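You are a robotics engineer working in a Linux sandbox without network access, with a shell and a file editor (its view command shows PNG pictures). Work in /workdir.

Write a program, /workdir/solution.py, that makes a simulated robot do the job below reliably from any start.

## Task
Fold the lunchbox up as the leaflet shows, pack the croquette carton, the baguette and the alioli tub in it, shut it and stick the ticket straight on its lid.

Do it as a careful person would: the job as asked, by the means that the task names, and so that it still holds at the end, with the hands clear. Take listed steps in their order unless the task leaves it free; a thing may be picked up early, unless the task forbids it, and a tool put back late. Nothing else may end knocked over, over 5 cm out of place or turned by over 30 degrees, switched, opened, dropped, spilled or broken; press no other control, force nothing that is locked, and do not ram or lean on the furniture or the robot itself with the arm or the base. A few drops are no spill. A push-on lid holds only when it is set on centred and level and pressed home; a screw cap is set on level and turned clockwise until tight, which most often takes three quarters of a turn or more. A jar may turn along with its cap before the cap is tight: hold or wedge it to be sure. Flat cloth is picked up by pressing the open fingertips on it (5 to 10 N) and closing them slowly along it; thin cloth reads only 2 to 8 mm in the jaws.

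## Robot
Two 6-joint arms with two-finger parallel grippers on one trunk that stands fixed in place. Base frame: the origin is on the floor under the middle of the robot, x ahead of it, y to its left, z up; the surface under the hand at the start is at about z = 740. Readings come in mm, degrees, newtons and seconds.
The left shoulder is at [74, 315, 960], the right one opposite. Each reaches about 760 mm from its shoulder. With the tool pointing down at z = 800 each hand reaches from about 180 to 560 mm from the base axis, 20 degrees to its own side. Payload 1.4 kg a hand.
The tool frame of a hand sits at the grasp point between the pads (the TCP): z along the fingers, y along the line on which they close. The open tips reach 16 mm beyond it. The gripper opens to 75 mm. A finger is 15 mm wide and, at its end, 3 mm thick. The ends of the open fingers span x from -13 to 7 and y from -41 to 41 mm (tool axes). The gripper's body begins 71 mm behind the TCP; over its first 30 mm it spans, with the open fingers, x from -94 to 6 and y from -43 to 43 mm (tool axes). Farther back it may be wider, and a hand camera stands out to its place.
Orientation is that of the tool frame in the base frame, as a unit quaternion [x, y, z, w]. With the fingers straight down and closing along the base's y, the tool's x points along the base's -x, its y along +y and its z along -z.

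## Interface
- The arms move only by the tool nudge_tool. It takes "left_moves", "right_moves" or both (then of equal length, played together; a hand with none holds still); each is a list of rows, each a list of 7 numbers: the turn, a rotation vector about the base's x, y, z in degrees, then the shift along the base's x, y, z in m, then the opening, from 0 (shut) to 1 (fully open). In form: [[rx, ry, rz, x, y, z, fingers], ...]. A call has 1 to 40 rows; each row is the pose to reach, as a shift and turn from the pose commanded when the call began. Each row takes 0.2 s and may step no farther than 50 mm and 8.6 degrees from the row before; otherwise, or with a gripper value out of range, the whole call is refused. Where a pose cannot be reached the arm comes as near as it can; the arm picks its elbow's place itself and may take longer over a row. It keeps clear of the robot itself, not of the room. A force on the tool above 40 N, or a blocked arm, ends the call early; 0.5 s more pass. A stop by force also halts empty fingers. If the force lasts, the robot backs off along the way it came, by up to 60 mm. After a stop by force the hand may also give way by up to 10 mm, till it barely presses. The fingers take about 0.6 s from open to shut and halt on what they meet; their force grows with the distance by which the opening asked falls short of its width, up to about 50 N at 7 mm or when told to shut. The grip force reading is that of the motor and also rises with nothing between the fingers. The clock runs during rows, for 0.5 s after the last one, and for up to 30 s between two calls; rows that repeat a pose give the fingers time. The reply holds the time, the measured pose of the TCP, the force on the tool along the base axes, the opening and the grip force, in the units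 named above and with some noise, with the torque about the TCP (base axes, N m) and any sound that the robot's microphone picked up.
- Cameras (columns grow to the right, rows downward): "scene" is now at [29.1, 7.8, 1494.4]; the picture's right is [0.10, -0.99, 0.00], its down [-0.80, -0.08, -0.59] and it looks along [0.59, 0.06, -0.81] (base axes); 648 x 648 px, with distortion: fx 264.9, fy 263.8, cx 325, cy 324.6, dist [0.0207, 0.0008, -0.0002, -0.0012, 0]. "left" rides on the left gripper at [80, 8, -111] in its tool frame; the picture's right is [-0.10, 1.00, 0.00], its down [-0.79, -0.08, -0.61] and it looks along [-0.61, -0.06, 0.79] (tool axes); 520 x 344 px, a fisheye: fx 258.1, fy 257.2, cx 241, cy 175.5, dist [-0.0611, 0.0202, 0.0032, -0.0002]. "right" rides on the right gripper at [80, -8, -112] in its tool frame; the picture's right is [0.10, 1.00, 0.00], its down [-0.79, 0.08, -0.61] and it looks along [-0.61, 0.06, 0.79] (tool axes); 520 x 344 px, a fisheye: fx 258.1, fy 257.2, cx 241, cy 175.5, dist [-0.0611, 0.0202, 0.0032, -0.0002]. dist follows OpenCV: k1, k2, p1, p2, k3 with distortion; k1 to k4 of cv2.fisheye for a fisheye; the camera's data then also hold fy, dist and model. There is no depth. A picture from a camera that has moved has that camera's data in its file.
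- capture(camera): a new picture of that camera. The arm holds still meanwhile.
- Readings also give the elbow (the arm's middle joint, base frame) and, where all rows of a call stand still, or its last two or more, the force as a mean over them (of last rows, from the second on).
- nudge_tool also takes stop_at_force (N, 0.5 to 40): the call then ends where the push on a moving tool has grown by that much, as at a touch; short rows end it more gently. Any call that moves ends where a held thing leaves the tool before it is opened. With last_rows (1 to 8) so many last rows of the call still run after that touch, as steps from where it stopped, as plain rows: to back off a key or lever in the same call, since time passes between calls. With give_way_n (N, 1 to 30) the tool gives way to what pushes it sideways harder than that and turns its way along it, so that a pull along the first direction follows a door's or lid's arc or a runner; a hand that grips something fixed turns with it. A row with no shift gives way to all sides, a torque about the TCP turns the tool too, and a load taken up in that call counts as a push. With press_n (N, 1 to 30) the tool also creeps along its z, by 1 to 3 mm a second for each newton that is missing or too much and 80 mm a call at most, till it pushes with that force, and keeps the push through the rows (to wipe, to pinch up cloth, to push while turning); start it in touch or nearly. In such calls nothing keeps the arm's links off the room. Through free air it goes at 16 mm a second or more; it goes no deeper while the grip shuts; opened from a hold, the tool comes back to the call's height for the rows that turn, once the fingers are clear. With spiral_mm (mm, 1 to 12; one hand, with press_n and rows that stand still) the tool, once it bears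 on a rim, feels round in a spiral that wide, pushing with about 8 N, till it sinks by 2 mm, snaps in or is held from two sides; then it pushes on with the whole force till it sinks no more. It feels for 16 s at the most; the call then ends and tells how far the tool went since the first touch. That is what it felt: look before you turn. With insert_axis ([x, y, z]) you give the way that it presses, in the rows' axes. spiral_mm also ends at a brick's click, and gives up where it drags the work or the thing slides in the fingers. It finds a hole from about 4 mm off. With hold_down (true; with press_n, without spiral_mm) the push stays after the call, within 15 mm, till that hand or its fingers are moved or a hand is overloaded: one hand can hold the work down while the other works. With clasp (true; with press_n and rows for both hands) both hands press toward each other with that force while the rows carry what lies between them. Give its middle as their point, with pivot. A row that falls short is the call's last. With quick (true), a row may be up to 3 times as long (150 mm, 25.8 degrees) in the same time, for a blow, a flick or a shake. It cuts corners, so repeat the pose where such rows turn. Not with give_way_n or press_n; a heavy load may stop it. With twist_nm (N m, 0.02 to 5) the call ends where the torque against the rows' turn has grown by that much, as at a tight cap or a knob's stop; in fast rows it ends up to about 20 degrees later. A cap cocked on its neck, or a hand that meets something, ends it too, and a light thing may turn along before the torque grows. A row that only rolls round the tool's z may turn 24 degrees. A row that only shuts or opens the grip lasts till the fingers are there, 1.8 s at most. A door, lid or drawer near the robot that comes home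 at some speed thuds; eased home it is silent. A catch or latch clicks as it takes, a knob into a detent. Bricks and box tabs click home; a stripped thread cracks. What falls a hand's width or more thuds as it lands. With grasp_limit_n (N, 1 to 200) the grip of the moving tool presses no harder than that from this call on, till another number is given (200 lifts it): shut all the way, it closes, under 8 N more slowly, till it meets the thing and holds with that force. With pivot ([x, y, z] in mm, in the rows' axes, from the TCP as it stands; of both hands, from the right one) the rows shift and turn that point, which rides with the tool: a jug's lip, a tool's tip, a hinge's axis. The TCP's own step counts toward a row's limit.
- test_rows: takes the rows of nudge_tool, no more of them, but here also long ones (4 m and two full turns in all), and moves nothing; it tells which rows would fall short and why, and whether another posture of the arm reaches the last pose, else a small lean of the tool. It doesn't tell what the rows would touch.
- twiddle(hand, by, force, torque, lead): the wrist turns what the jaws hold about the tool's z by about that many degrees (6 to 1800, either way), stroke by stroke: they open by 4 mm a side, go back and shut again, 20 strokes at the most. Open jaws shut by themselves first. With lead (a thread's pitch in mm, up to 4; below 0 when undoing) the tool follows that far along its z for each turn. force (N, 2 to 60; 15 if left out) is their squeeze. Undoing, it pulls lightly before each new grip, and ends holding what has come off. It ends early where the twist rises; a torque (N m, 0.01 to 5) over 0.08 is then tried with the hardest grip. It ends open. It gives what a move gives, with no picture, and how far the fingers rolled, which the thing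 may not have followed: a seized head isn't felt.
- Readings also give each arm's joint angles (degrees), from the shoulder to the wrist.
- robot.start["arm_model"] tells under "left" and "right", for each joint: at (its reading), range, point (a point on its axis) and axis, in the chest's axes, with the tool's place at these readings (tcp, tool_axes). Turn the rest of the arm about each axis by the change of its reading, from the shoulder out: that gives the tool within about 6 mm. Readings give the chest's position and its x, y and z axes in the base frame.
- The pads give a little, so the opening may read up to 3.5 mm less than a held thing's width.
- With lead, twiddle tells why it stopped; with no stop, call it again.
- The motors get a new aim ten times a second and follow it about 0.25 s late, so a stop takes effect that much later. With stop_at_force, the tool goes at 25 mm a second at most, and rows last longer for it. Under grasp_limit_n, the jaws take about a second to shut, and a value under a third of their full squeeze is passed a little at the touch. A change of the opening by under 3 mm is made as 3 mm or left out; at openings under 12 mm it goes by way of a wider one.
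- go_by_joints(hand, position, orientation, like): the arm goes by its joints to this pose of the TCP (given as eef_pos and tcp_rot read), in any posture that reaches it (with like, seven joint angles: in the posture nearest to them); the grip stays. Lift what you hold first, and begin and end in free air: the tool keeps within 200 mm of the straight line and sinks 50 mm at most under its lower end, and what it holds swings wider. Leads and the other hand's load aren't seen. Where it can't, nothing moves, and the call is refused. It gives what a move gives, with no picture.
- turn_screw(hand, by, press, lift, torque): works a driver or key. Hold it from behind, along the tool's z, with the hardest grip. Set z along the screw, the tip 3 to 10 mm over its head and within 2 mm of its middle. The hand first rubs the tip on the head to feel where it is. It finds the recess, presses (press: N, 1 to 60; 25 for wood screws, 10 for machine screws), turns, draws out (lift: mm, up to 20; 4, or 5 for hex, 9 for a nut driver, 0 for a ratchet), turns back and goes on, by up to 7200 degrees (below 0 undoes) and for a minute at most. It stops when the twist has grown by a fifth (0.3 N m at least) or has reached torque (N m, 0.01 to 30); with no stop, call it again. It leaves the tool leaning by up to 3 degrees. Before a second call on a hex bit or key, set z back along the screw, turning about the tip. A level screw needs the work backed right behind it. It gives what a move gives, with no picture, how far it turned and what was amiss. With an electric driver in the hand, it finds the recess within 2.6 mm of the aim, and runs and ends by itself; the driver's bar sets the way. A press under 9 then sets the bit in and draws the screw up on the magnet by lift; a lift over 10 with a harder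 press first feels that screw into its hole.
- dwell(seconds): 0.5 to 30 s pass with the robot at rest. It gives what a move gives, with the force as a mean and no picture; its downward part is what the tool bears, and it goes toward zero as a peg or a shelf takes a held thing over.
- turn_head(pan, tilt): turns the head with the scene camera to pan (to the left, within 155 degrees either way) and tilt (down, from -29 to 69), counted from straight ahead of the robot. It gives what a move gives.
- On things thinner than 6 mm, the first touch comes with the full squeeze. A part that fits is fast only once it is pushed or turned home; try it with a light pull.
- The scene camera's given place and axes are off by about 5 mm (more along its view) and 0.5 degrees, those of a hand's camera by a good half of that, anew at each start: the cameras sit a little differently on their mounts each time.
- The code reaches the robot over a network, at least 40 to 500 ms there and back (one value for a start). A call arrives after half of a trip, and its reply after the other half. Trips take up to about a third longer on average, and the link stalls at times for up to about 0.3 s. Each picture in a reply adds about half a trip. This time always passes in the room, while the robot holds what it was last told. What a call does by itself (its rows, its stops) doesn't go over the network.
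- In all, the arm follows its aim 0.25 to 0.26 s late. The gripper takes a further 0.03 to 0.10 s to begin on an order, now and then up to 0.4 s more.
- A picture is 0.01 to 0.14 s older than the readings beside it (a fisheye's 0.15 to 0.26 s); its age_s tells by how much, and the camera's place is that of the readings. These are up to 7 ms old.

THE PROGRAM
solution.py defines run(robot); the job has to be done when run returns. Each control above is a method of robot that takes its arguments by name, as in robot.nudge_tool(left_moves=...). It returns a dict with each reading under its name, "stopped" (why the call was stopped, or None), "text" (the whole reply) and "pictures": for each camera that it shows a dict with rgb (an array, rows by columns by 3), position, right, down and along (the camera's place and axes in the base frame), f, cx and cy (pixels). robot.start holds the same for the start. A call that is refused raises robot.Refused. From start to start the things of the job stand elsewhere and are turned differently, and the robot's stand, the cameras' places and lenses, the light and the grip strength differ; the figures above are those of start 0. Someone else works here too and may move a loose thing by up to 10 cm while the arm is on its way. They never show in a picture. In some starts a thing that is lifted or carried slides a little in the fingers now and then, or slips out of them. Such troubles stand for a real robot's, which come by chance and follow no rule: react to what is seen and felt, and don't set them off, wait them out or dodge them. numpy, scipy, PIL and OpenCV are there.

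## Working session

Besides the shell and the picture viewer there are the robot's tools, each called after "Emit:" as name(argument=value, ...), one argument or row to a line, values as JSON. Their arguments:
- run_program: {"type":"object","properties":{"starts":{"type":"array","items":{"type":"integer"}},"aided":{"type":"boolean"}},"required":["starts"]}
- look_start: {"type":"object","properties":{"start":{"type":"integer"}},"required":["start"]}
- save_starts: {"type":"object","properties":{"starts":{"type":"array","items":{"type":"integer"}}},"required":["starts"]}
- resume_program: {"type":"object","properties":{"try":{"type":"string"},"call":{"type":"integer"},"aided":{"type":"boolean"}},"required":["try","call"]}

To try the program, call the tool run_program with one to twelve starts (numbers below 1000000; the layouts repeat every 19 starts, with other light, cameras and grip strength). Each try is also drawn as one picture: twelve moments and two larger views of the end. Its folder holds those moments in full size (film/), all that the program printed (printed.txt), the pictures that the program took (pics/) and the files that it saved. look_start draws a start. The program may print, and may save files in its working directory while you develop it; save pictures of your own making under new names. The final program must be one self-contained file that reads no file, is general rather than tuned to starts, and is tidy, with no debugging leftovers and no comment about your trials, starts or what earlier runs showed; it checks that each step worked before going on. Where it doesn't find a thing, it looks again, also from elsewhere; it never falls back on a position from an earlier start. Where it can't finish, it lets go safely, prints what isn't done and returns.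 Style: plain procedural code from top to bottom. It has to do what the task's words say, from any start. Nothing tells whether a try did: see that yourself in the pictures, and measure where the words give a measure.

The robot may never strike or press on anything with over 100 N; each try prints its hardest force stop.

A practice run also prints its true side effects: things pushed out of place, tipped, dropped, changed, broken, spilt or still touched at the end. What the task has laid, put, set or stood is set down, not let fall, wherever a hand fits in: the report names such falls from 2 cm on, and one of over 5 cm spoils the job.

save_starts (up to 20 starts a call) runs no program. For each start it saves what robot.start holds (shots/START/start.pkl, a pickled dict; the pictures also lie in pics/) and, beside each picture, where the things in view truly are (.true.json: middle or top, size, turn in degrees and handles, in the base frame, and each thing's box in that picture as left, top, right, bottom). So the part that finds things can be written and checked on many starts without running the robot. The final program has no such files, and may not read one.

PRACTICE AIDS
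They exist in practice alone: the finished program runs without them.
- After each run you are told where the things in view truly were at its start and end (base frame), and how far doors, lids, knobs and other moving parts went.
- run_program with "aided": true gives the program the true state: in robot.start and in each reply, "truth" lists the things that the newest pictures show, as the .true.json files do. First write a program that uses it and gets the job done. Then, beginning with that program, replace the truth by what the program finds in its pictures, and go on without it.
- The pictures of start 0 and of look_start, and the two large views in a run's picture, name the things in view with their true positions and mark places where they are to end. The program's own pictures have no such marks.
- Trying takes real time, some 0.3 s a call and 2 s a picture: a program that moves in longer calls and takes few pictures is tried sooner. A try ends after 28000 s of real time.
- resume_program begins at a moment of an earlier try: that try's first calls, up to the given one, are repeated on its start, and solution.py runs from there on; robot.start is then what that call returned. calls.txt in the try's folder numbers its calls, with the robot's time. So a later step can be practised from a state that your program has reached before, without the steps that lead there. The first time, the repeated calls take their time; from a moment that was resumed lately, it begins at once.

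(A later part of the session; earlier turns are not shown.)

```bash
cd /workdir && cat src/b_model.py src/e_pack.py src/h_run.py
```

```text
# ---------------------------------------------------------------- the lunchbox
# Its frame: u toward the lid, v to the left, z up from the table. A fold is 0 when flat and 90 when done.

def mirrored(half):
    return [(u, -v) for u, v in half[::-1]]


def make_panels():
    """Each panel's parent, a point on its crease, the crease's direction and its outline in the flat blank."""
    panels = {}
    for name, parent, u, half in (
            ("base", "table", 61.5, [(-61.5, 103.2), (61.5, 103.2)]),
            ("front", "base", -61.5, [(-113.5, 0.01), (-116.5, 7.5), (-124, 11), (-124, 99.8), (-61.5, 99.8)]),
            ("back", "base", 61.5, [(61.5, 99.8), (124.5, 99.8)]),
            ("lid", "back", 124.5, [(124.5, 91.7), (244.5, 91.7)]),
            ("tuck", "lid", 244.5, [(244.5, 87.2), (281, 87), (291, 83.5), (298.3, 76), (301, 66)])):
        panels[name] = (parent, vec(u, 0, 1.5), vec(0, np.sign(u - np.mean(half, 0)[0]), 0), half + mirrored(half))
    ear = [(65, 99.8), (65, 152.8), (69, 156.8), (106.6, 156.8), (120.4, 134), (122.5, 99.8)]
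    for hand, side in SIDE.items():
        for name, parent, v, outline in (
                ("front ear", "front", 99.8, [(-u, v) for u, v in ear[::-1]]),
                ("back ear", "back", 99.8, ear),
                ("outer", "base", 103.2, [(-62.5, 103.2), (-62.5, 166.3), (62.5, 166.3), (62.5, 103.2)]),
                ("top", hand + " outer", 166.3, [(-59, 166.3), (-59, 173.1), (59, 173.1), (59, 166.3)]),
                ("inner", hand + " top", 173.1, [(-58.3, 173.1), (-55.8, 234.3), (55.8, 234.3), (58.3, 173.1)]),
                ("wing", "lid", 91.7, [(127, 91.7), (130.6, 105.3), (140.3, 119.6), (156.4, 133), (178.6, 145.7), (219.7, 145.7), (238, 91.7)])):
            panels[hand + " " + name] = (parent, vec(0, side * v, 1.5), vec(side, 0, 0), outline if side > 0 else mirrored(outline))
    return panels


def rim(outline, step):
    """Points along an outline, and the outward direction at each."""
    corners = np.c_[outline, np.zeros(len(outline))]
    sense = np.sign(cross(corners, np.roll(corners, -1, 0))[:, 2].sum())
    points, outward = [], []
    for a, b in zip(corners, np.roll(corners, -1, 0)):
        count = int(round(norm(b - a) / step))
        points += [a + (b - a) * (k + 0.5) / count for k in range(count)]
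        outward += [sense * cross(unit(b - a), UP)] * count
    return np.array(points), np.array(outward)


def make_chart():
    """The number of the panel at each half millimetre of the flat blank."""
    chart = np.full((1280, 1280), 255, np.uint8)
    for number, panel in enumerate(PANELS.values()):
        cv2.fillPoly(chart, [np.int32((np.array(panel[3]) + 320) * 32)], number, shift=4)
    return chart


PANELS = make_panels()
RIMS = [rim(panel[3], 6) for panel in PANELS.values()]
CHART = make_chart()


def panel_frames(box, folds):
    """For each panel the turn and shift that take it from the flat blank to where it is."""
    frames = {"table": (turned(box[2]), vec(box[0], box[1], TABLE))}
    for name, (parent, crease, axis, _) in PANELS.items():
        (R0, t0), R = frames[parent], rot(axis * folds.get(name, 0.0))
        frames[name] = (R0 @ R, t0 + R0 @ (crease - R @ crease))
    return list(frames.values())[1:]


def box_rims(frames):
    return np.concatenate([(points + 1.5 * UP) @ R.T + t for (points, _), (R, t) in zip(RIMS, frames)])


def first_hit(frames, eye, directions):
    """How far each ray from the eye goes before it meets a panel, and that panel's number."""
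    depth, panel = np.full(len(directions), np.inf), np.full(len(directions), -1)
    for number, (R, t) in enumerate(frames):
        origin, d = (eye - t) @ R, directions @ R
        reach = (1.5 - origin[2]) / (d[:, 2] + 1e-12)
        cell = np.clip((origin[:2] + reach[:, None] * d[:, :2] + 320) * 2 + 0.5, 0, 1279).astype(int)
        hit = (CHART[cell[:, 1], cell[:, 0]] == number) & (reach > 0) & (reach < depth)
        depth[hit], panel[hit] = reach[hit], number
    return depth, panel


def along(*direction):
    return turned(S["box"][2]) @ vec(*direction)


def at(u, v, z):
    return above(S["box"], 0) + along(u, v, z)


def in_box(p):
    return (p - at(0, 0, 0)) @ turned(S["box"][2])


def held(camera, swing=0.0, tilt=0.0):
    return attitude(S["box"][2] + camera, swing, tilt)


def fold(name):
    return S["folds"].get(name, 0.0)


def curl_of(hand):
    return fold(hand + " top") + fold(hand + " inner")


# ---------------------------------------------------------------- the other things
# Each is kept as its middle's x and y and the heading of its length.

SIZES = {"baguette": vec(129, 41, 31), "croquette carton": vec(110, 52, 32), "alioli tub": vec(56, 56, 43),
         "ticket": vec(80, 60, 75), "feeder": vec(118, 120, 75)}


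def distance_to(name, points):
    place, size = S["things"][name], SIZES[name]
    local = (points - above(place, size[2] / 2)) @ turned(place[2])
    return norm(np.maximum(np.abs(local) - size / 2, 0)).min()


# ---------------------------------------------------------------- the food

# The squeeze that each bears, how high the fingertips take it, its place in the box, and the hand's lean there.
FOODS = {"baguette": dict(squeeze=3.5, height=9, place=(32, -16), lean=17),
         "croquette carton": dict(squeeze=7, height=21, place=(-15, -30), lean=2),
         "alioli tub": dict(squeeze=7, height=30, place=(-14, 59), lean=5)}


def from_shoulder(p):
    return norm(p[:2] - S["left"]["points"][0][:2])


def others_on_table(name):
    return [other for other in FOODS if other != name and other not in S["packed"]]


def room_around(name, rims):
    """How far the food lies from these rims and from the other food."""
    place = S["things"][name]
    cloud = block(-SIZES[name] / 2, SIZES[name] / 2, 9) @ turned(place[2]).T + above(place, 20)
    return min([distance_to(name, rims)] + [distance_to(other, cloud) for other in others_on_table(name)])


def lane(name):
    """Points on the way from the food to the left arm."""
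    return np.linspace(above(S["things"][name], 20), vec(380, 300, TABLE + 20), 20)


def fits(name, p, R, gap):
    """Whether the left hand gets there with ease, and without touching the robot, the lunchbox or other food."""
    cloud = (np.concatenate(hand_shapes(gap)) - TIP) @ R.T + p
    rims = box_rims(panel_frames(S["box"], S["folds"]))
    return (np.all((cloud[:, 0] > 200) | (cloud[:, 2] > 875)) and cloud[:, 2].min() > TABLE
            and all(distance_to(other, cloud) > 3 for other in others_on_table(name))
            and np.all(norm(rims[rims[:, 2] > TABLE + 8, None] - cloud) > 10)
            and posture("left", p + (12, 0, 0), R) is not None and posture("left", p - 45 * R[:, 2] + 25 * UP, R) is not None)


def grasp_pose(name, bottom, camera, swing, lean=0):
    R = attitude(camera, swing, lean)
    return bottom + (FOODS[name]["height"] + 4 * sin(swing)) * UP - 9 * sin(swing) * vec(cos(camera), sin(camera), 0), R


def plan_grasp(name):
    """The azimuth, swing and gap with which the left hand can take the food, or None."""
    p, yaw = above(S["things"][name], 0), S["things"][name][2]
    turns = [0, -30, 30, -60, 60, -90, 90] if name == "alioli tub" else sorted((wrapped(yaw + k - bearing("left", p)) for k in (0, 180)), key=abs)
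    for gap in (75, SIZES[name][1] + 14):
        for swing in (*range(12, 55, 6), 0):
            for turn in turns:
                if fits(name, *grasp_pose(name, p, bearing("left", p) + turn, swing), gap):
                    return bearing("left", p) + turn, swing, gap
    return None


def plan_drag(name):
    """The poses with which the left fingertips draw the food, by its top, to where it can be taken, or None."""
    start, rims = S["things"][name], box_rims(panel_frames(S["box"], S["folds"]))
    camera, room = bearing("left", above(start, 0)), min(12, room_around(name, rims) - 2)
    touches = [(vec(ahead * cos(camera), ahead * sin(camera), SIZES[name][2] + 2), swing) for ahead in (-7, 8, 20) for swing in range(24, 61, 4)]
    touches = [(touch, swing) for touch, swing in touches if fits(name, above(start, 0) + touch, attitude(camera, swing), 22)]
    goals = sorted((vec(x, y, start[2]) for x in (425, 385) for y in range(270, 471, 40)), key=lambda goal: norm(goal - start))
    for touch, swing in touches[:1]:
        for goal in goals:
            poses = []
            for k in np.linspace(0, 1, 9):
                S["things"][name] = start + (goal - start) * k
                pose = (above(S["things"][name], 0) + touch, attitude(camera, swing + (24 - swing) * k))
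                if room_around(name, rims) > room and fits(name, *pose, 22):
                    poses.append(pose)
            good = len(poses) == 9 and norm(goal - start) > 45 and plan_grasp(name)
            S["things"][name] = start
            if good:
                return poses
    return None


def drag(name, poses):
    (p, R), (end, R_end) = poses[0], poses[-1]
    go("left", *travel("left", above(p - 70 * R[:, 2], 130), R, 22), hover("left", p - 40 * R[:, 2] + 20 * UP, R, speed=100), squeeze=200)
    spot("left", name)
    go("left", way(p + 8 * UP, R, speed=50))
    settle("left", 2)
    go("left", way(p, speed=20), way(force=-2.5 * UP, rows=4))
    probe("on top", "left")
    go("left", *[way(*pose, force=unit(end - p) - 2.5 * UP, speed=80) for pose in poses[1:]], way(force=-2 * UP, rows=2))
    probe("dragged", "left")
    go("left", way(rows=2), way(end + 25 * UP, speed=50), hover("left", above(end, 130), R_end))


def get_at(name):
    """Plans a grasp of the food. If there is none, it first draws the food nearer or sets other food aside."""
    movable = others_on_table(name)
    for _ in range(6):
        find_things(name, *others_on_table(name))
        plan = plan_grasp(name)
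        if plan:
            return plan
        poses = plan_drag(name)
        if poses:
            drag(name, poses)
            continue
        movable.sort(key=lambda other: distance_to(other, lane(name)))
        other = next((other for other in movable if plan_grasp(other) or plan_drag(other)), None)
        if not other:
            break
        movable.remove(other)
        set_aside(other)
    raise Trouble("the " + name + " is out of reach")


def shut_gently(name):
    for _ in range(7):
        before = gap_of("left")
        go("left", way(gap=0, rows=4), squeeze=FOODS[name]["squeeze"])
        if before - gap_of("left") < 1:
            return


def holds(name):
    return gap_of("left") > 0.55 * SIZES[name][1]


def pick(name):
    """Takes the food up in the left hand and tells the hand's swing."""
    camera, swing, gap = get_at(name)
    p, R = grasp_pose(name, above(S["things"][name], 0), camera, swing)
    go("left", *travel("left", above(p - 60 * R[:, 2], 140), R, gap), way(p - 45 * R[:, 2] + 30 * UP, R), squeeze=200)
    yaw = S["things"][name][2]
    spot("left", name)
    for back, speed in ((35, 60), (18, 40), (0, 30)):
        p, R = grasp_pose(name, above(S["things"][name], 0), camera + wrapped(S["things"][name][2] - yaw, 180), swing)
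        go("left", way(p - back * R[:, 2], R, speed=speed))
        spot("left", name)
        settle("left")
    shut_gently(name)
    probe("gripped", "left")
    require(holds(name), "the fingers missed the " + name)
    S["left"].update(load=name, swing=swing)
    go("left", way(p + 25 * UP, speed=40), hover("left", p + 55 * UP - 25 * R[:, 2] * (1, 1, 0), R, speed=80))
    probe("lifted", "left")
    return swing


def carry(p, R):
    go("left", *travel("left", p, R, speed=130))
    require(holds(S["left"]["load"]), "the " + S["left"]["load"] + " slipped out of the fingers")


def set_down(p, R):
    settle("left")
    probe("above", "left")
    follow("left", way(p + UP, R, 0, speed=30), limit=2, stride=18)
    probe("down", "left")
    S["left"]["load"] = None
    go("left", way(gap=gap_of("left") + 6, rows=3), squeeze=200)
    go("left", way(p - 25 * R[:, 2], speed=30), way(p - 75 * R[:, 2], speed=80), way(above(p - 75 * R[:, 2], 130)))
    probe("left", "left")


def footprint():
    """The rims of the blank all along its way from where it lies to where it is folded."""
    boxes = [*np.linspace(S["box"], vec(325, 0, 0) + S["station"], 12), *np.linspace(vec(325, 0, 0), vec(405, 0, 0), 4) + S["station"]]
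    return np.concatenate([box_rims(panel_frames(box, {"back": 35 * (k > 12)})) for k, box in enumerate(boxes)])


def free_place(name, swing):
    """A place near the left arm that is clear of the lunchbox, of the other food and, if it can be, of the lanes to that food."""
    rims = box_rims(panel_frames(S["box"], S["folds"])) if fold("left outer") > 70 else footprint()
    best = (0, None)
    for y in range(260, 501, 20):
        for x in range(500, 319, -30):
            S["things"][name] = vec(x, y, 0)
            room = min(35, room_around(name, rims))
            score = room + 0.3 * min([125] + [distance_to(name, lane(other)) for other in others_on_table(name)])
            if room > 0 and score > best[0] and fits(name, *grasp_pose(name, vec(x, y, TABLE), 180, swing), 75):
                best = (score, vec(x, y, 0))
    require(best[0], "there is no room for the " + name)
    return best[1]


def put_on_table():
    name, swing = S["left"]["load"], S["left"]["swing"]
    S["things"][name] = free_place(name, swing)
    p, R = grasp_pose(name, above(S["things"][name], 0), 180, swing)
    carry(above(p, goal_pose("left")[0][2] - TABLE), R)
    set_down(p, R)


def set_aside(name):
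    pick(name)
    put_on_table()


def in_the_way():
    rims = footprint()
    return sorted((name for name in FOODS if distance_to(name, rims) < 28), key=lambda name: from_shoulder(S["things"][name]))


def clear_table():
    """Chooses where to fold, clear of the robot and the feeder, and moves the food that lies there."""
    find_things(*LOOKS)
    offsets = [(true_chain(hand, q)[0] - chain(hand, q)[0])[0] for hand in HANDS for q in [posture(hand, vec(350, 0, 760), attitude(180))]]
    for y in range(0, 41, 10):
        S["station"] = vec(max(offsets[0] - 2, offsets[1] - 10, -5), y, 0)
        if distance_to("feeder", box_rims(panel_frames(vec(400, 0, 0) + S["station"], {}))) > 40:
            break
    probe("station", S["station"], offsets)
    for _ in range(5):
        if in_the_way():
            set_aside(in_the_way()[0])
            find_things(*FOODS)


def pack(name):
    swing = pick(name)
    if swing > 30:
        put_on_table()
        swing = pick(name)
    go("left", hover("left", above(goal_pose("left")[0], 100), speed=100))
    carry(at(-15, 215, 110), held(90, swing))
    look()
    p, R = grasp_pose(name, at(*FOODS[name]["place"], 3), S["box"][2] + 90, swing, FOODS[name]["lean"])
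    carry(above(p, 110), R)
    go("left", way(p + 68 * UP, speed=80))
    set_down(p, R)
    go("left", way(at(-20, 200, 150)))
    look()


def is_packed(name):
    place = vec(*at(*FOODS[name]["place"], 0)[:2], S["box"][2] + 90)
    if name not in S["packed"] and find_thing(snap("scene"), name, place, 24, 15, 3)[0] > 1:
        S["packed"].append(name)
    return name in S["packed"]


# ---------------------------------------------------------------- the job

# What is to be done, the step that does it with its argument, and how to tell that it is done.
STEPS = [("find the lunchbox", calibrate_scene, (), lambda: "seen" in S),
         *[("calibrate the " + hand + " arm", calibrate_arm, (hand,), lambda hand: "calibrated" in S[hand]) for hand in HANDS],
         ("make room", clear_table, (), lambda: "station" in S and not in_the_way()),
         *[("fold the " + hand + " back ear", fold_back_ear, (hand,), lambda hand: fold(hand + " back ear") > 78) for hand in HANDS],
         ("crease the back wall", crease_back_wall, (), lambda: fold("back") > 26),
         ("crease the front wall", crease_front_wall, (), lambda: fold("front") > 60),
         *[("fold the " + hand + " front ear", fold_front_ear, (hand,), lambda hand: fold(hand + " front ear") > 75) for hand in HANDS[::-1]],
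         *[("crease the " + hand + " side", crease_side, (hand,), lambda hand: fold(hand + " outer") + curl_of(hand) / 3 > 22) for hand in HANDS],
         ("close the right side", close_right_side, (), lambda: latched("right")),
         ("close the left side", close_left_side, (), lambda: latched("left")),
         *[("pack the " + name, pack, (name,), is_packed) for name in FOODS],
         ("fold the lid's flaps", crease_lid_flaps, (), lambda: min(fold("left wing"), fold("right wing"), fold("tuck")) > 62),
         ("crease the lid", crease_lid, (), lambda: lid_lean() > 33),
         ("shut the lid", shut_lid, (), lambda: lid_lean() > 84),
         ("stick the ticket on", stick_ticket, (), is_stuck),
         ("press the lid home", shut_lid, (), lambda: lid_lean() > 83)]


def withdraw():
    """Sets held food down, lets go of the lunchbox and takes both hands clear."""
    S.update(braced={}, anchor=None)
    for hand in HANDS:
        relax(hand)
    if S["left"]["load"] and holds(S["left"]["load"]):
        lift("left", 110)
        put_on_table()
    S["left"]["load"] = None
    for hand in sorted(HANDS, key=lambda hand: -tip_pose(hand)[0][2]):
        if not S[hand]["load"]:
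            go(hand, way(tip_pose(hand)[0] + 2 * UP, gap=min(75, gap_of(hand) + 25), rows=3), squeeze=200)
        lift(hand, max(130, tip_pose(hand)[0][2] - TABLE + 30))
    park(*HANDS)


def perform(task, step, arguments, done):
    """Tries a step up to four times, each time after a new look at everything, and tells whether it is done."""
    for attempt in range(4):
        S["attempt"] = attempt
        try:
            if attempt:
                withdraw()
                survey()
            if not done(*arguments):
                step(*arguments)
            if done(*arguments):
                return True
            print(task + ": it did not take")
        except (Trouble, S["robot"].Refused) as trouble:
            print(task + ":", trouble)
    return False


def run(robot):
    setup(robot)
    for number, step in enumerate(STEPS):
        if not perform(*step):
            print("Not done:", ", ".join(task for task, *_ in STEPS[number:]))
            break
    try:
        withdraw()
    except (Trouble, robot.Refused) as trouble:
        print("The hands could not be taken clear:", trouble)
```

```bash
cd /workdir && export OMP_NUM_THREADS=1 && cat tmp/t17.py && time python3 tmp/dry2.py "[7]" 55 -5 2>&1 | tail -30
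```

```text
# arm-arm / plate margins per step over all calibrations
import sys; steps=eval(sys.argv[1]); keys=sys.argv[2].split(','); sys.argv=sys.argv[:1]
src0=open('tmp/dry2.py').read(); exec(src0[:src0.index("if __name__")].replace("        REPORT.clear(); QR.clear()","        [ALL.setdefault((i,k),[]).append((round(v[0]),cal,v[1])) for k,v in REPORT.items() if k[1] in keys]; REPORT.clear()").replace("if out: print","if 'TROUBLE' in str(out): print"))
ALL={}
for cal in sorted({k[0] for k in CALS if k[0]>19}): dry(7,cal,-99,steps)
for (i,k),v in sorted(ALL.items()):
    v.sort(key=lambda a:a[0])
    if v[0][0]<25: print(i,*k,[a[:2] for a in v[:3]],'max',v[-1][0],*v[0][2])
L7 s20 t891 b LIMIT -18 [ 22. -20.  67.] [-23. -20.  73.]
L7 s21 t908 b LIMIT -13 [-20. 120. 170.] [-64.  -5.  67.]
real	0m20.314s
user	0m19.391s
sys	0m0.172s
```

```bash
cd /workdir && export OMP_NUM_THREADS=1 && cat tmp/dry2.py && time python3 tmp/t17.py "list(range(3,22))" LIMIT,HANDS,PLATE 2>&1 | tail -40
```

```text
# python3 tmp/dry2.py LAYOUTS CAL [limit] : offline reach / clearance check
import pickle,types,glob,sys
from scipy.spatial import cKDTree
L2={'__name__':'x'}; exec(open('tmp/lay2.py').read(),L2)
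for f in sorted(glob.glob('src/*.py')): exec(compile(open(f).read(),f,'exec'))
A=np.array; np.set_printoptions(precision=1,suppress=True,linewidth=200)
src=open('tmp/v1/dry.py').read(); exec(src[src.index('def hand_points'):src.index('REPORT={}')])
import functools; hand_points=functools.lru_cache(None)(hand_points)
REPORT={}; QR={}; PANELCHECK='-p' in sys.argv
def note(key,d,*info):
    if d<REPORT.get(key,(1e9,))[0]: REPORT[key]=(d,info)
def check_row(st,folds,moving):
    C={}
    for h,(q,gap,aim) in st.items():
        p,R=true_chain(h,q)[:2]; P,L=hand_points(round(gap),h); W=P@R.T+p; tip=in_box(p).round(); C[h]=(W,L,tip)
        if h not in moving: continue
        lo,hi=QR.get(h,(q,q)); QR[h]=(np.minimum(lo,q),np.maximum(hi,q))
        pc,Rc=chain(h,aim)[:2]; Wc=(P+TIP)@Rc.T+pc
        d=np.hypot(np.maximum(Wc[:,0]-160,0),np.maximum(np.maximum(780-Wc[:,2],Wc[:,2]-865),0)); i=d.argmin(); note((h,'PLATE'),d[i]-12,L[i],tip)
        m=L!='tip'; i=np.where(m)[0][W[m,2].argmin()]; note((h,'table'),W[i,2]-740+5,L[i],tip)
        for n in S['things']:
            if n not in S['packed'] and n!='ticket': 
                m2=(L!='tip')&(L!='finger') if n==S.get('target') else L!=''
                note((h,n),distance_to(n,W[m2]),tip)
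        if PANELCHECK:
            for (n,Pn),(R,t) in zip(PANELS.items(),panel_frames(S['box'],folds)):
                d=slab_dist((W[m]-t)@R,A(Pn[3])); i=d.argmin(); note((h,n),d[i],L[m][i],tip)
    if norm(C['left'][2]-C['right'][2])<400:
        d,i=cKDTree(C['left'][0]).query(C['right'][0]); j=d.argmin(); note(('both','HANDS'),d[j],C['right'][1][j],C['left'][1][i[j]],C['left'][2],C['right'][2])
        note(('both','LIMIT'),arm_gap(st['left'][2],st['right'][2])-10,C['left'][2],C['right'][2])
_way=way
def way(*a,**k):
    w=_way(*a,**k); w['folds']=dict(S['folds']); return w
def move(ways,squeeze=None):
    rows={}; S['braced']={}
    for h,ws in ways.items():
        rows[h]=[]; prev=dict(S['shown'])
        for w in ws:
            st=trace(h,[w]); aims=compensate(h,st)
            if w['p'] is not None: note((h,'MISS'),9-norm(true_chain(h,st[-1][0])[0]-w['p']),in_box(w['p']).round())
            for k,s in enumerate(st): rows[h].append((s[0],s[1],aims[k][0],{n:prev.get(n,0)+(v-prev.get(n,0))*(k+1)/len(st) for n,v in w['folds'].items()}))
            S[h].update(goal=st[-1][0],q=st[-1][0],gap=st[-1][1],force=st[-1][2],aim=aims[-1][0]); prev=w['folds']
    n=max(len(r) for r in rows.values()); S['t']+=0.2*n+0.9
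    for i in range(n):
        f=max(rows.values(),key=len)[i][3]
        check_row({h:(rows[h][min(i,len(rows[h])-1)][:3] if h in rows else (S[h]['q'],S[h]['gap'],S[h]['aim'])) for h in HANDS},f,rows)
    S['shown']=f
def settle(*a,**k): S['t']+=1.5
def relax(h): S[h]['force']=np.zeros(6)
def probe(tag,*a):
    if tag=='dragged':
        p=S['things'][S['target']]; g,R=goal_pose('left'); NOTES.append('drag %s %s'%(S['target'][:3],p.round().astype(int))); p[:2]=(g+10*unit(R[:,2]*[1,1,0]))[:2]
    if tag=='down' and goal_pose('left')[0][1]>200: NOTES.append('%s sw%d>%s'%(S['left']['load'][:3],S['left']['swing'],goal_pose('left')[0][:2].round().astype(int)))
def look(*a,**k): pass
def spot(hand,name): S['target']=name
def ticket_in_hand(): return 0,0
def aim_anew(h): pass
def find_things(*a): park(*HANDS)
def gap_of(h):
    import inspect; f=inspect.currentframe().f_back.f_code.co_name
    return dict(grip_card=2,hold_walls=2,pinch_front_wall=68,crease_front_wall=50,latch_side=8,holds=45,set_down=45,crease_tuck=2).get(f,S[h]['gap'])
CALS={(int(f.split('start')[1].split('/')[0]),h):c[h]['calibration'] for f in glob.glob('runs/0[89]*/ckpt_3.pkl')+glob.glob('runs/1*/ckpt_3.pkl') for c in [pickle.load(open(f,'rb'))] for h in HANDS}
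def dry(n,cal,lim,only=None,jig=None):
    global NOTES
    S.clear(); setup(types.SimpleNamespace(start=pickle.load(open(f'shots/{cal%19}/start.pkl','rb')),dwell=lambda **k:None))
    for h in HANDS: S[h]['calibration']=CALS[cal,h]
    T=L2['things'](n); S.update(box=vec(*T['lunchbox']['centre'][:2],T['lunchbox']['yaw']+90),shown={},t=0,attempt=0)
    for k in SIZES: t=T['label feeder' if k=='feeder' else k]; S['things'][k]=vec(*t['centre'][:2],t['yaw']+90*(k in('ticket','feeder')))
    if jig: jig()
    park(*HANDS); REPORT.clear()
    for i,(task,step,args,done) in list(enumerate(STEPS))[3:]:
        NOTES=[]
        if only and i not in only:
            if i==13: S['folds']={k:90 for k in PANELS if k not in('base','lid','tuck') and 'wing' not in k}; S['box']=vec(398+S['station'][0],0,0); S['shown']=dict(S['folds'])
            if i==19: S['folds']={k:90 for k in PANELS if k!='base'}
            continue
        try: step(*args)
        except Trouble as e: NOTES.append('TROUBLE %s'%e)
        if i in(14,15,16): S['packed'].append(args[0]); S['left']['load']=None
        if i==6: S['folds']['back']=35
        if i==7: S['folds']['front']=71
        out=NOTES+['%s %s %.0f %s'%(k[0][0],k[1],d,' '.join(map(str,info))) for k,(d,info) in REPORT.items() if d<lim]
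        if out: print(f'L{n} s{i} t{S["t"]:.0f}',' | '.join(out))
        REPORT.clear(); QR.clear()
if __name__=='__main__':
    for n in eval(sys.argv[1]): dry(n,int(sys.argv[2]),float(sys.argv[3]),eval(sys.argv[4]) if len(sys.argv)>4 and sys.argv[4]!='-p' else None)
4 both LIMIT [(6, 54), (9, 53), (10, 55)] max 24 [88. 63. 94.] [ 85. -63.  56.]
5 both LIMIT [(6, 54), (7, 55), (14, 53)] max 29 [85. 63.  4.] [ 88. -72.  46.]
6 right PLATE [(15, 43), (19, 53), (20, 44)] max 26 cam [ 54. -99.  45.]
7 both LIMIT [(13, 54), (16, 55), (17, 44)] max 33 [-71.  84.   9.] [ 20. -80.   4.]
8 both LIMIT [(16, 55), (17, 54), (23, 53)] max 34 [20. 58.  4.] [-54. -72.  45.]
11 both LIMIT [(15, 54), (16, 55), (20, 53)] max 36 [20. 58.  4.] [ -4. -61. 110.]
12 both LIMIT [(8, 54), (10, 55), (11, 53)] max 18 [ 26. 100.  12.] [  20. -100.   13.]
12 left PLATE [(5, 54), (6, 42), (6, 43)] max 8 cam [-14. 100. 119.]
12 right PLATE [(3, 43), (7, 56), (8, 53)] max 13 cam [  20. -100.   13.]
13 left PLATE [(6, 54), (9, 40), (9, 55)] max 13 cam [-12.  98.  68.]
18 right PLATE [(24, 43), (30, 44), (30, 53)] max 38 rail [-40.   0.  85.]
19 right PLATE [(17, 43), (21, 44), (21, 53)] max 30 rail [-64.  -5.  55.]
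20 both HANDS [(18, 39), (18, 40), (18, 42)] max 18 tip finger [ 22. -20.  67.] [-21. -20.  79.]
20 both LIMIT [(-20, 39), (-18, 40), (-18, 54)] max -3 [ 22. -20.  67.] [-23. -20.  73.]
20 right PLATE [(19, 53), (20, 43), (20, 44)] max 27 wrist [-50. -30.  79.]
21 both LIMIT [(-17, 54), (-13, 55), (-6, 52)] max 5 [-20. 120. 170.] [-64.  -5.  67.]
21 right PLATE [(17, 43), (21, 44), (21, 53)] max 30 rail [-64.  -5.  55.]
real	3m16.033s
user	3m10.866s
sys	0m0.556s
```

```bash
cd /workdir && cat src/f_lid.py src/g_ticket.py
```

```text
# ---------------------------------------------------------------- the lid

def lid_lean():
    """How far the lid leans forward from upright."""
    return fold("back") + fold("lid") - 90


def beside_lid(hand, out, forward, gap, **options):
    """A way for a hand that comes from the side, with its front fingertip so far ahead of the lid."""
    height, swing = {"left": (110, 74), "right": (132, 56)}[hand]
    u = 62 - (height - 64.5) * sin(lid_lean()) - forward + gap / 2
    return way(at(u, SIDE[hand] * out, height), held(180 - 90 * SIDE[hand], swing), gap, **options)


def come_beside_lid(hand, w):
    if norm(goal_pose(hand)[0] - w["p"]) > 75:
        go(hand, *travel(hand, w["p"] + 40 * UP, held(180 - 90 * SIDE[hand], 35), w["gap"]), squeeze=200)
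    go(hand, w)


def clamp_lid():
    come_beside_lid("left", beside_lid("left", 175, 20, 40))
    look("lid")
    go("left", beside_lid("left", 165, 20, 40))
    settle("left")
    go("left", beside_lid("left", 79, 20, 40, speed=70))
    settle("left")
    grip_card("left")


def leave_lid(hand):
    relax(hand)
    out = abs(in_box(tip_pose(hand)[0])[1])
    go(hand, beside_lid(hand, out, 18, 30, rows=2), beside_lid(hand, out, 64, 75, rows=4))
    probe("opened", hand)
    go(hand, beside_lid(hand, 110, 64, 75, speed=60), beside_lid(hand, 175, 50, 75, speed=100))


def fold_wing(hand, top=154):
    def on_wing(angle, radius, gap, push):
        S["folds"][hand + " wing"] = angle
        return beside_lid(hand, 91.7 + radius * cos(angle) + 2 * sin(angle), radius * sin(angle) - 2 * cos(angle), gap,
                          force=-push * along(cos(angle), SIDE[hand] * sin(angle), 0), lever=-SIDE[hand] * gap / 2, speed=45)

    come_beside_lid(hand, beside_lid(hand, 175, -22, 0))
    go(hand, beside_lid(hand, 122, -22, 0, speed=80))
    settle(hand)
    for place in ((0, 30, 0, 0.5), (25, 31, 0, 2), (50, 32, 18, 2.5), (75, 33, 44, 2.5), (100, 34, 46, 2.5), (125, 35, 38, 2.5), (top, 36, 36 * sin(top) + 3.5, 1.2)):
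        follow(hand, on_wing(*place), braced=True, limit=2.5)
        probe("wing %d" % place[0], hand)
    brace(OTHER[hand], at(0, 0, 0))
    S["folds"][hand + " wing"] = 82
    leave_lid(hand)
    look(hand + " wing")


def on_tuck(knee, angle, radius, gap=0.0, lean=None, push=0.0, press=0.0, moment=0.0, rows=1):
    """A way for the right hand's upper fingertip on the outside of the tuck flap, whose crease is at u = knee."""
    S["folds"]["tuck"] = angle
    lean = angle if lean is None else lean
    p = at(knee - radius * sin(angle) - gap / 2 * cos(lean), 10, 184.5 + radius * cos(angle) - gap / 2 * sin(lean))
    force = along(-push * cos(angle), 0, -push * sin(angle) - press)
    return way(p, held(270, 42, -lean), gap, force, along(0, -moment, 0), -gap / 2, 60, rows)


def crease_tuck():
    """Folds the tuck flap while the left hand holds the lid, and ends with the flap in the right hand."""
    p, R = tip_pose("left")
    p, normal = in_box(p), R[:, 1] @ turned(S["box"][2])
    knee = p[0] - normal[1:] @ (vec(10, 184.5) - p[1:]) / normal[0]
    rest = min(fold("tuck"), 70)
    w = on_tuck(knee, rest, 17)
    go("right", way(at(45, -190, 215), held(270, 45), 45), way(w["p"] + along(0, -100, 20), w["R"]), way(w["p"], speed=80))
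    settle("right")
    grip_card("right")
    brace("left", w["p"], torque=along(0, 0.15, 0))
    go("right", *[on_tuck(knee, angle, 17, moment=0.27) for angle in (15, 40, 62, 80) if angle > rest])
    probe("rolled", "right")
    brace("left", w["p"])
    go("right", on_tuck(knee, 45, 20, 0, 50), on_tuck(knee, 40, 30, 30, 60), on_tuck(knee, 45, 41, 30, 70))
    for angle, push in ((70, 3.5), (95, 6), (115, 6), (135, 6), (150, 6)):
        follow("right", on_tuck(knee, angle, 41, 30, 76, push), limit=2.5, braced=True)
        probe("push %d" % angle, "right")
    brace("left", w["p"])
    go("right", on_tuck(knee, 125, 41, 30, 76, 2), on_tuck(knee, 95, 41, 36, 76), on_tuck(knee, 85, 24, 40, 77),
       on_tuck(knee, 79, 22, rows=4), on_tuck(knee, 79, 22, press=9, rows=2))
    probe("handle", "right")


def crease_lid_flaps():
    clamp_lid()
    for _ in range(2):
        if fold("right wing") < 68:
            fold_wing("right")
    crease_tuck()
    leave_lid("left")
    for _ in range(2):
        if fold("left wing") < 68:
            fold_wing("left")
    relax("right")
    p = tip_pose("right")[0] - 8 * UP
    go("right", way(p, held(270, 42, -72), 41, rows=4), way(p + along(-55, -30, 0), held(270, 42, -66), speed=80))
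    S["folds"]["tuck"] = 85
    look("lid", "tuck", "left wing", "right wing")


def on_knee(lean, press, clear=0.0, speed=50, rows=1):
    """A way for the back of the right hand's lower finger on the crease between lid and tuck flap."""
    S["folds"]["lid"] = lean
    p = at(80 - 121 * sin(lean), 0, 63.5 + 120 * cos(lean) + clear + np.interp(lean, (73, 90), (0, 5)))
    return way(p, held(270, 42, -52), 0, along(-0.44 * press * max(0, 1 - lean / 25), 0, -press), speed=speed, rows=rows)


def crease_lid():
    start = lid_lean()
    w = on_knee(start, 0, 25, 120)
    go("right", *travel("right", above(at(-30, -40, 0), 245), w["R"], 0, 100), w, on_knee(start, 0, 8))
    settle("right")
    go("right", on_knee(start, 0, speed=20), on_knee(start, 5, rows=2))
    for lean, press in ((12, 5), (25, 4.5), (40, 4), (60, 3), (81, 3.5)):
        if lean > start:
            follow("right", on_knee(lean, press), limit=2, stride=20)
            probe("lid %d" % lean, "right")
    go("right", on_knee(60, 0.5), on_knee(45, 0, 20))
    look("lid")


def astride_knee(lean, tuck, radius=42.0, gap=None, tilt=None):
    """A way for the right hand with one fingertip on the tuck flap and the other on the lid."""
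    S["folds"].update(lid=lean, tuck=tuck)
    knee = vec(62 - 120 * sin(lean), -5, 64.5 + 120 * cos(lean))
    on_lid, on_flap = (vec(cos(angle), 0, sin(angle)) for angle in (lean, lean + tuck))
    tip = knee + radius * vec(-sin(lean + tuck), 0, cos(lean + tuck)) + 1.5 * on_flap
    tilt = max(0, lean + tuck / 2 - 90) if tilt is None else tilt
    gap = gap or (1.5 + (knee - tip) @ on_lid) / cos(lean - tilt)
    force = -max(0, lean - 45) / 10 * on_lid - max(0, tuck - 88) / 12 * on_flap
    return way(at(*tip + gap / 2 * vec(cos(tilt), 0, sin(tilt))), held(270, 18, -tilt), gap, along(*force), speed=50)


def on_lid(lean, press, rows=1):
    """A way for the right hand's back fingertip on the outside of the lid."""
    S["folds"].update(lid=lean, tuck=90)
    p = at(62 - 95 * sin(lean) + 2 * cos(lean) - 33 * cos(20), -5, 64.5 + 95 * cos(lean) + 2 * sin(lean) - 33 * sin(20))
    return way(p, held(270, 15, -20), 66, -press * UP, lever=-33, speed=45, rows=rows)


def press_lid(*leans):
    for lean in leans:
        follow("right", on_lid(lean, 3), limit=3)
        probe("lid %d" % lean, "right")
    go("right", on_lid(90, 8), on_lid(90, 8, 3), on_lid(90, 15), on_lid(90, 15, 3))
    probe("pressed", "right")
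    go("right", on_lid(90, 3, 3), way(rows=4), way(goal_pose("right")[0] + 30 * UP, speed=30), way(at(0, -60, 230), held(250, 35)))
    look("lid")


def shut_lid():
    """Steers the tuck flap in behind the front wall, unless it is in already, and presses the lid home."""
    start = lid_lean()
    w = on_lid(start, 0) if start > 68 else astride_knee(start, 80, gap=70, tilt=start - 32)
    go("right", *travel("right", w["p"] + along(-15, 0, 50), w["R"], 70, 120), way(w["p"] + along(-8, 0, 25)))
    settle("right")
    go("right", w)
    probe("astride", "right")
    if start > 68:
        press_lid(89)
        return
    for place in ((start + 2, 100), (max(start + 3, 54), 112), (59, 113), (64, 112, 38), (70, 106, 31)):
        follow("right", astride_knee(*place), limit=2)
        probe("lid %d" % place[0], "right")
    press_lid(73, 81, 89)


# ---------------------------------------------------------------- the ticket

def at_ticket_end(back=0.0, height=0.0, lean=57, **options):
    """A way for the right hand to the end of the ticket that stands out from the feeder."""
    yaw = S["things"]["ticket"][2]
    R = attitude(yaw + 90, -22, lean)
    return way(above(S["things"]["ticket"], 75 + height) + turned(yaw) @ vec(-26, 0, 0) - back * R[:, 2], R, **options)


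def take_ticket():
    find_things("ticket")
    require(norm((S["things"]["ticket"] - S["box"])[:2]) > 130, "the ticket is no longer on its feeder")
    w = at_ticket_end(30, 90, 25)
    go("right", *travel("right", w["p"], w["R"], 44), at_ticket_end(35, 20, 50), squeeze=200)
    spot("right", "ticket")
    for w in (at_ticket_end(25, 0, 52, speed=80), at_ticket_end(speed=40)):
        go("right", w)
        settle("right")
    go("right", way(gap=0, rows=5))
    probe("gripped", "right")
    S["right"]["load"] = "ticket"
    go("right", at_ticket_end(0, 20, speed=30), at_ticket_end(-5, 38, speed=30), at_ticket_end(-5, 80, speed=30))
    probe("peeled", "right")


def dab(u, press):
    p = at(u, -20, 66.5)
    go("left", way(p + 22 * UP, held(90, 30), 18, speed=80), way(p + 5 * UP, speed=50), way(p, speed=20),
       way(force=-press * UP, rows=3), way(force=-press * UP, rows=3))
    probe("dab", "left")


def end_dab():
    go("left", way(rows=2), way(goal_pose("left")[0] + 20 * UP, speed=40))


def ticket_in_hand():
    """How far the ticket that droops from the right hand lies to the side of the fingertips, and how far it is turned."""
    view, p, level = snap("scene"), tip_pose("right")[0], rot(along(0, -34, 0))
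    if find_thing(view, "ticket", S["things"]["ticket"], 20, 15)[0] > 1:
        S["right"]["load"] = None
        raise Trouble("the ticket did not come off the feeder")
    view["pose"] = (p + level @ (view["pose"][0] - p), level @ view["pose"][1])
    score, place = find_thing(view, "ticket", vec(*(p + along(20, 0, 0))[:2], S["box"][2]), 16, 25, p[2] - TABLE - 75)
    turn = place[2] - S["box"][2]
    return ((above(place, 0) - p) @ turned(place[2])[:, 1], turn) if score > 0.7 else (0, 0)


def stick_ticket():
    if not S["right"]["load"]:
        take_ticket()
    go("left", *travel("left", at(5, 120, 190), held(100, 50), 75), squeeze=200)
    go("right", way(at(-15, -20, 160), held(90, -22, 57), speed=120))
    look()
    aside, turn = ticket_in_hand()
    v = -20 - aside
    for height, u in ((130, -18), (112, -18), (100, -18), (90, -20), (80, -22), (73, -23)):
        go("right", way(at(u, v, height), held(90 - turn, -22, 57), speed=30))
        settle("right")
        probe("lower", "right")
    go("left", way(at(22, 10, 130), held(90, 30), 22))
    dab(22, 5)
    S["right"]["load"] = None
    go("right", way(goal_pose("right")[0] + along(2, 0, 6), gap=15, rows=3), way(at(-32, v, 79), speed=25), way(at(-50, v - 10, 79), speed=25))
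    probe("back", "right")
    go("right", way(at(-45, -170, 150), held(130, -10, 30)))
    for u in (2, -18, -24):
        end_dab()
        dab(u, 6)
    end_dab()
    go("left", way(at(0, 30, 130)), way(at(-20, 120, 170)))
    look("lid")


def is_stuck():
    score, place = find_thing(snap("scene"), "ticket", S["box"], 60, 30, -10)
    return score > 1 and abs(place[2] - S["box"][2]) < 10
```

```bash
cd /workdir && export OMP_NUM_THREADS=1 && sed -i 's/way(at(-20, 120, 170)))/way(at(-10, 170, 170)))/' src/g_ticket.py && python3 mk.py --cheat look,survey,things,spot && timeout 500 python3 tmp/mock.py 9 2>&1 | tail -5; python3 mk.py --trouble 5; cat dev.py
```

```text
#1170 the right side sprang open
#1217 the left side sprang open
#1259 the left side sprang open
#1301 the left side sprang open
9 1965.000000000022


# ================================================================ DEV
import pickle, base64, time, traceback, copy
np.set_printoptions(precision=1, suppress=True, linewidth=220)
A=np.array
SHORT={'right front ear':'right front ear','left front ear':'left front ear','right back ear':'right back ear','left back ear':'left back ear','front wall':'front','back wall':'back','right outer wall':'right outer','left outer wall':'left outer','right wall top':'right top','left wall top':'left top','right inner wall':'right inner','left inner wall':'left inner','lid':'lid','tuck flap':'tuck','right lid wing':'right wing','left lid wing':'left wing'}
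PIV={'lunchbox front wall':(-61.5,0),'lunchbox back wall':(61.5,0),'lunchbox left outer wall':(0,103.2),'lunchbox right outer wall':(0,-103.2)}
D=dict(views=[],events=[]); LOG=[]
def log(*a):
    LOG.append(' '.join(map(str,a)))
def brief(a): return ' '.join(f"{''.join(w[0] for w in k.split()).upper() if ' ' in k else k}={v:.0f}" for k,v in sorted(a.items()) if abs(v)>1.5 and not (abs(v-90)<2.5 and ('ear' in k or S['folds'].get('left inner',0)>80 and k not in('lid','tuck') and 'wing' not in k)))
def true_box(T):
    if 'lunchbox' not in T: return None
    b=T['lunchbox']; yaw=wrapped(b['yaw']+90,180)
    k=cos(b['tilt']); P=A([(0,0)]+[PIV[n] for n in PIV if n in T],float); P[:,0]=61.5+(P[:,0]-61.5)*k
    Q=A([b['centre'][:2]]+[T[n]['pivot'][:2] for n in PIV if n in T],float)
    p,q=P-P.mean(0),Q-Q.mean(0); z=((p[:,0]-1j*p[:,1])*(q[:,0]+1j*q[:,1])).sum()+3000*np.exp(1j*np.radians(yaw))
    yaw=np.degrees(np.angle(z)); return np.r_[Q.mean(0)-turned(yaw)[:2,:2]@P.mean(0),yaw]
def gauged(x):
    a,b=S.get('gauge',(np.zeros(3),np.zeros(3)))
    return np.r_[b[:2]+turned(b[2]-a[2])[:2,:2]@(x[:2]-a[:2]),x[2]+b[2]-a[2]]
def true_state(T):
    f={SHORT[t['name'][9:]]:t['now'] for t in T.values() if 'now' in t}; x=true_box(T); things={}; more={}
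    if x is not None: f['base']=float(T['lunchbox']['tilt']); x=gauged(x)
    for n in SIZES:
        if n in T: things[n]=gauged(vec(*T[n]['centre'][:2],T[n]['yaw']+90*(n=='ticket'))); more[n]=(T[n]['centre'][2]-740,T[n]['tilt'])
    return dict(box=x,folds=f,things=things,more=more)
def probe(tag,*args):
    out=['  %-9s #%d t%.0f'%(tag,S['calls'],S['last']['time'])]
    for h in args:
        if isinstance(h,str) and h in HANDS:
            p,R=tip_pose(h); g,Rg=goal_pose(h); B=turned(S['box'][2])
            out+=[h[0],in_box(p).round().astype(int),'e',(p-g)@B,'r%.0f'%norm(rotvec(R@Rg.T)),'F',(A(S['last'][h+'_contact_force'])@B).round().astype(int),'g',gap_of(h)]
        else: out.append(h)
    if tag=='share': S['share']=args[0]; return
    if tag=='match' and S.get('inside'): S.setdefault('scores',[]).append(args[0]+args[2]); return
    if S['last'].get('truth') and 'gauge' in S and tag!='match':
        if tag.endswith('!'):
            e=dict(kind='probe',args=(tag,),before=state(),first=len(D['views']),step=S.get('step')); [snap(c) for c in ('scene',)+HANDS]; e.update(last=len(D['views']),truth=true_state(S['T']),after=e['before']); D['events'].append(e)
        t=true_state({**{t['name']:t for t in S['last']['truth']},**S['T']}); out+=['|','' if t['box'] is None else t['box']-S['box'],brief(t['folds'])]
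    log(*out)
class Counting:
    def __init__(s,r): s.r=r; s.start=r.start; s.Refused=r.Refused
    def __getattr__(s,n):
        f=getattr(s.r,n)
        def g(**k):
            S['calls']+=1; r=f(**k)
            if n=='capture': S['T'].update({t['name']:t for t in r.get('truth') or []})
            else:
                S['T']={}
                for l in r['text'].split('\n'):
                    if l.startswith(('heard','stopped')) or 'out of reach' in l: log('    >> #%d'%S['calls'],l.replace(', approached as far as the arm can','')[:110],*([r[h+'_contact_force'] for h in HANDS] if 'limit' in l else []))
            return r
        return g
_snap=snap
def snap(camera):
    v=_snap(camera)
    pic={k:v[k] for k in ('position','right','down','along','f','fy','cx','cy','dist','model')}; pic['rgb']=cv2.imencode('.png',v['rgb'],[cv2.IMWRITE_PNG_COMPRESSION,1])[1]
    D['views'].append(dict(camera=camera,pic=pic,q={h:S[h]['q'] for h in HANDS},gaps={h:gap_of(h) for h in HANDS},call=S['calls']))
    return v
def state(): return copy.deepcopy({k:v for k,v in S.items() if k not in('robot','last','T')})
def recorded(kind,real,cheat):
    def f(*args,**kw):
        if S.get('inside'): return real(*args,**kw)
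        e=dict(kind=kind,args=args,before=state(),first=len(D['views']),step=S.get('step')); D['events'].append(e); S['inside']=1; t0=time.process_time(); r=None
        try:
            if kind in CHEAT or real is None:
                take(S['robot'].dwell(seconds=0.5))
                for c in ('scene',)+HANDS: snap(c)
                return cheat(true_state(S['T']),*args)
            r=real(*args,**kw); return r
        finally:
            S['inside']=0; t=true_state(S['T']); e.update(last=len(D['views']),truth=t,after=state())
            if kind in('look','survey'):
                log(' ',kind,'e%d #%d'%(len(D['events'])-1,S['calls']),S['box'],'moved',S['box']-e['before']['box'],'q%.2f'%S.get('share',0),brief(S['folds']),*(['| ERR',S['box']-t['box'],' '.join('%s%+.0f'%(k,fold(k)-v) for k,v in t['folds'].items() if abs(fold(k)-v)>3)] if kind not in CHEAT and t['box'] is not None else []),'%.1fs'%(time.process_time()-t0))
            else:
                log(' ',kind,'e%d #%d'%(len(D['events'])-1,S['calls']),*S.pop('scores',[]),'' if r is None else A(r),*['%s%s'%(n[:3],p.round().astype(int))+('' if n not in t['things'] else ' err%s z%.0f t%.0f'%(np.r_[(p-t['things'][n])[:2],wrapped(p[2]-t['things'][n][2],180)*(n!='alioli tub')],*t['more'][n])) for n,p in S['things'].items() if n in args])
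            if kind=='look' and S['packed']: log('     in box',*['%s%s y%.0f z%.0f t%.0f'%(n[:3],in_box(above(p,0))[:2].round(),wrapped(p[2]-S['box'][2]-90*(n!='ticket'),180),*t['more'][n]) for n,p in t['things'].items() if norm(in_box(above(p,0)))<130])
    return f
def cheat_look(t,*a):
    if t['box'] is not None: S['box']=t['box']
    S['folds'].update(t['folds'])
def cheat_things(t,*a):
    S['things'].update(t['things']); p=S['things']['ticket']; S['things']['feeder']=p+43*vec(cos(p[2]),sin(p[2]),0)
look=recorded('look',globals().get('look'),cheat_look); survey=recorded('survey',globals().get('survey'),cheat_look)
find_things=recorded('things',find_things,cheat_things); spot=recorded('spot',spot,cheat_things)
ticket_in_hand=recorded('inhand',ticket_in_hand,None)
_scene=calibrate_scene
def calibrate_scene():
    _scene(); t=true_box(S['T'])
    if t is not None: S['gauge']=(t,S['box'])
    log('  scene',S['box'],t,S['scene']['calibration'])
STEPS[0]=(STEPS[0][0],calibrate_scene,*STEPS[0][2:])
_setup=setup
def setup(robot):
    if STATE: S.update(pickle.loads(base64.b64decode(STATE))); S.update(robot=Counting(robot),last=robot.start,T={}); [S[h].setdefault('load',None) for h in HANDS]; S.setdefault('doubted',np.zeros(3)); S.setdefault('seen',(S['box'],dict(S['folds'])))
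    else:
        _setup(Counting(robot)); S.update(calls=0,T={},key=str(A(S['left']['at']).round(1).tolist())+str(round(robot.start['pictures']['left']['f'],1)))
        for h,c in zip(HANDS,CALS.get(S['key'],())): S[h].update(calibration=A(c),calibrated=True)
_perform=perform; _print=print
def print(*a):
    log('!!',*a); _print('#%d'%S['calls'],*a); S['troubles']=S.get('troubles',0)+1
    if S['troubles']>MAXTROUBLE: raise SystemError('enough')
def perform(*step):
    i=[s[0] for s in STEPS].index(step[0])
    if i<FIRST: return True
    S['step']=i; S['troubles']=0; pickle.dump(state(),open('ckpt_%d.pkl'%i,'wb'))
    if i>LAST: raise SystemError('last step')
    log('=====',i,step[0],'#%d'%S['calls'],'t%.0f'%S['last']['time']); return _perform(*step)
_run=run
def run(robot):
    try: _run(robot)
    except SystemError as e: _print('END',e,S['step'])
    except Exception: log(traceback.format_exc()); _print(traceback.format_exc()[-400:])
    finally:
        open('log.txt','w').write('\n'.join(LOG)+'\n'); pickle.dump(D,open('data.pkl','wb'))
```

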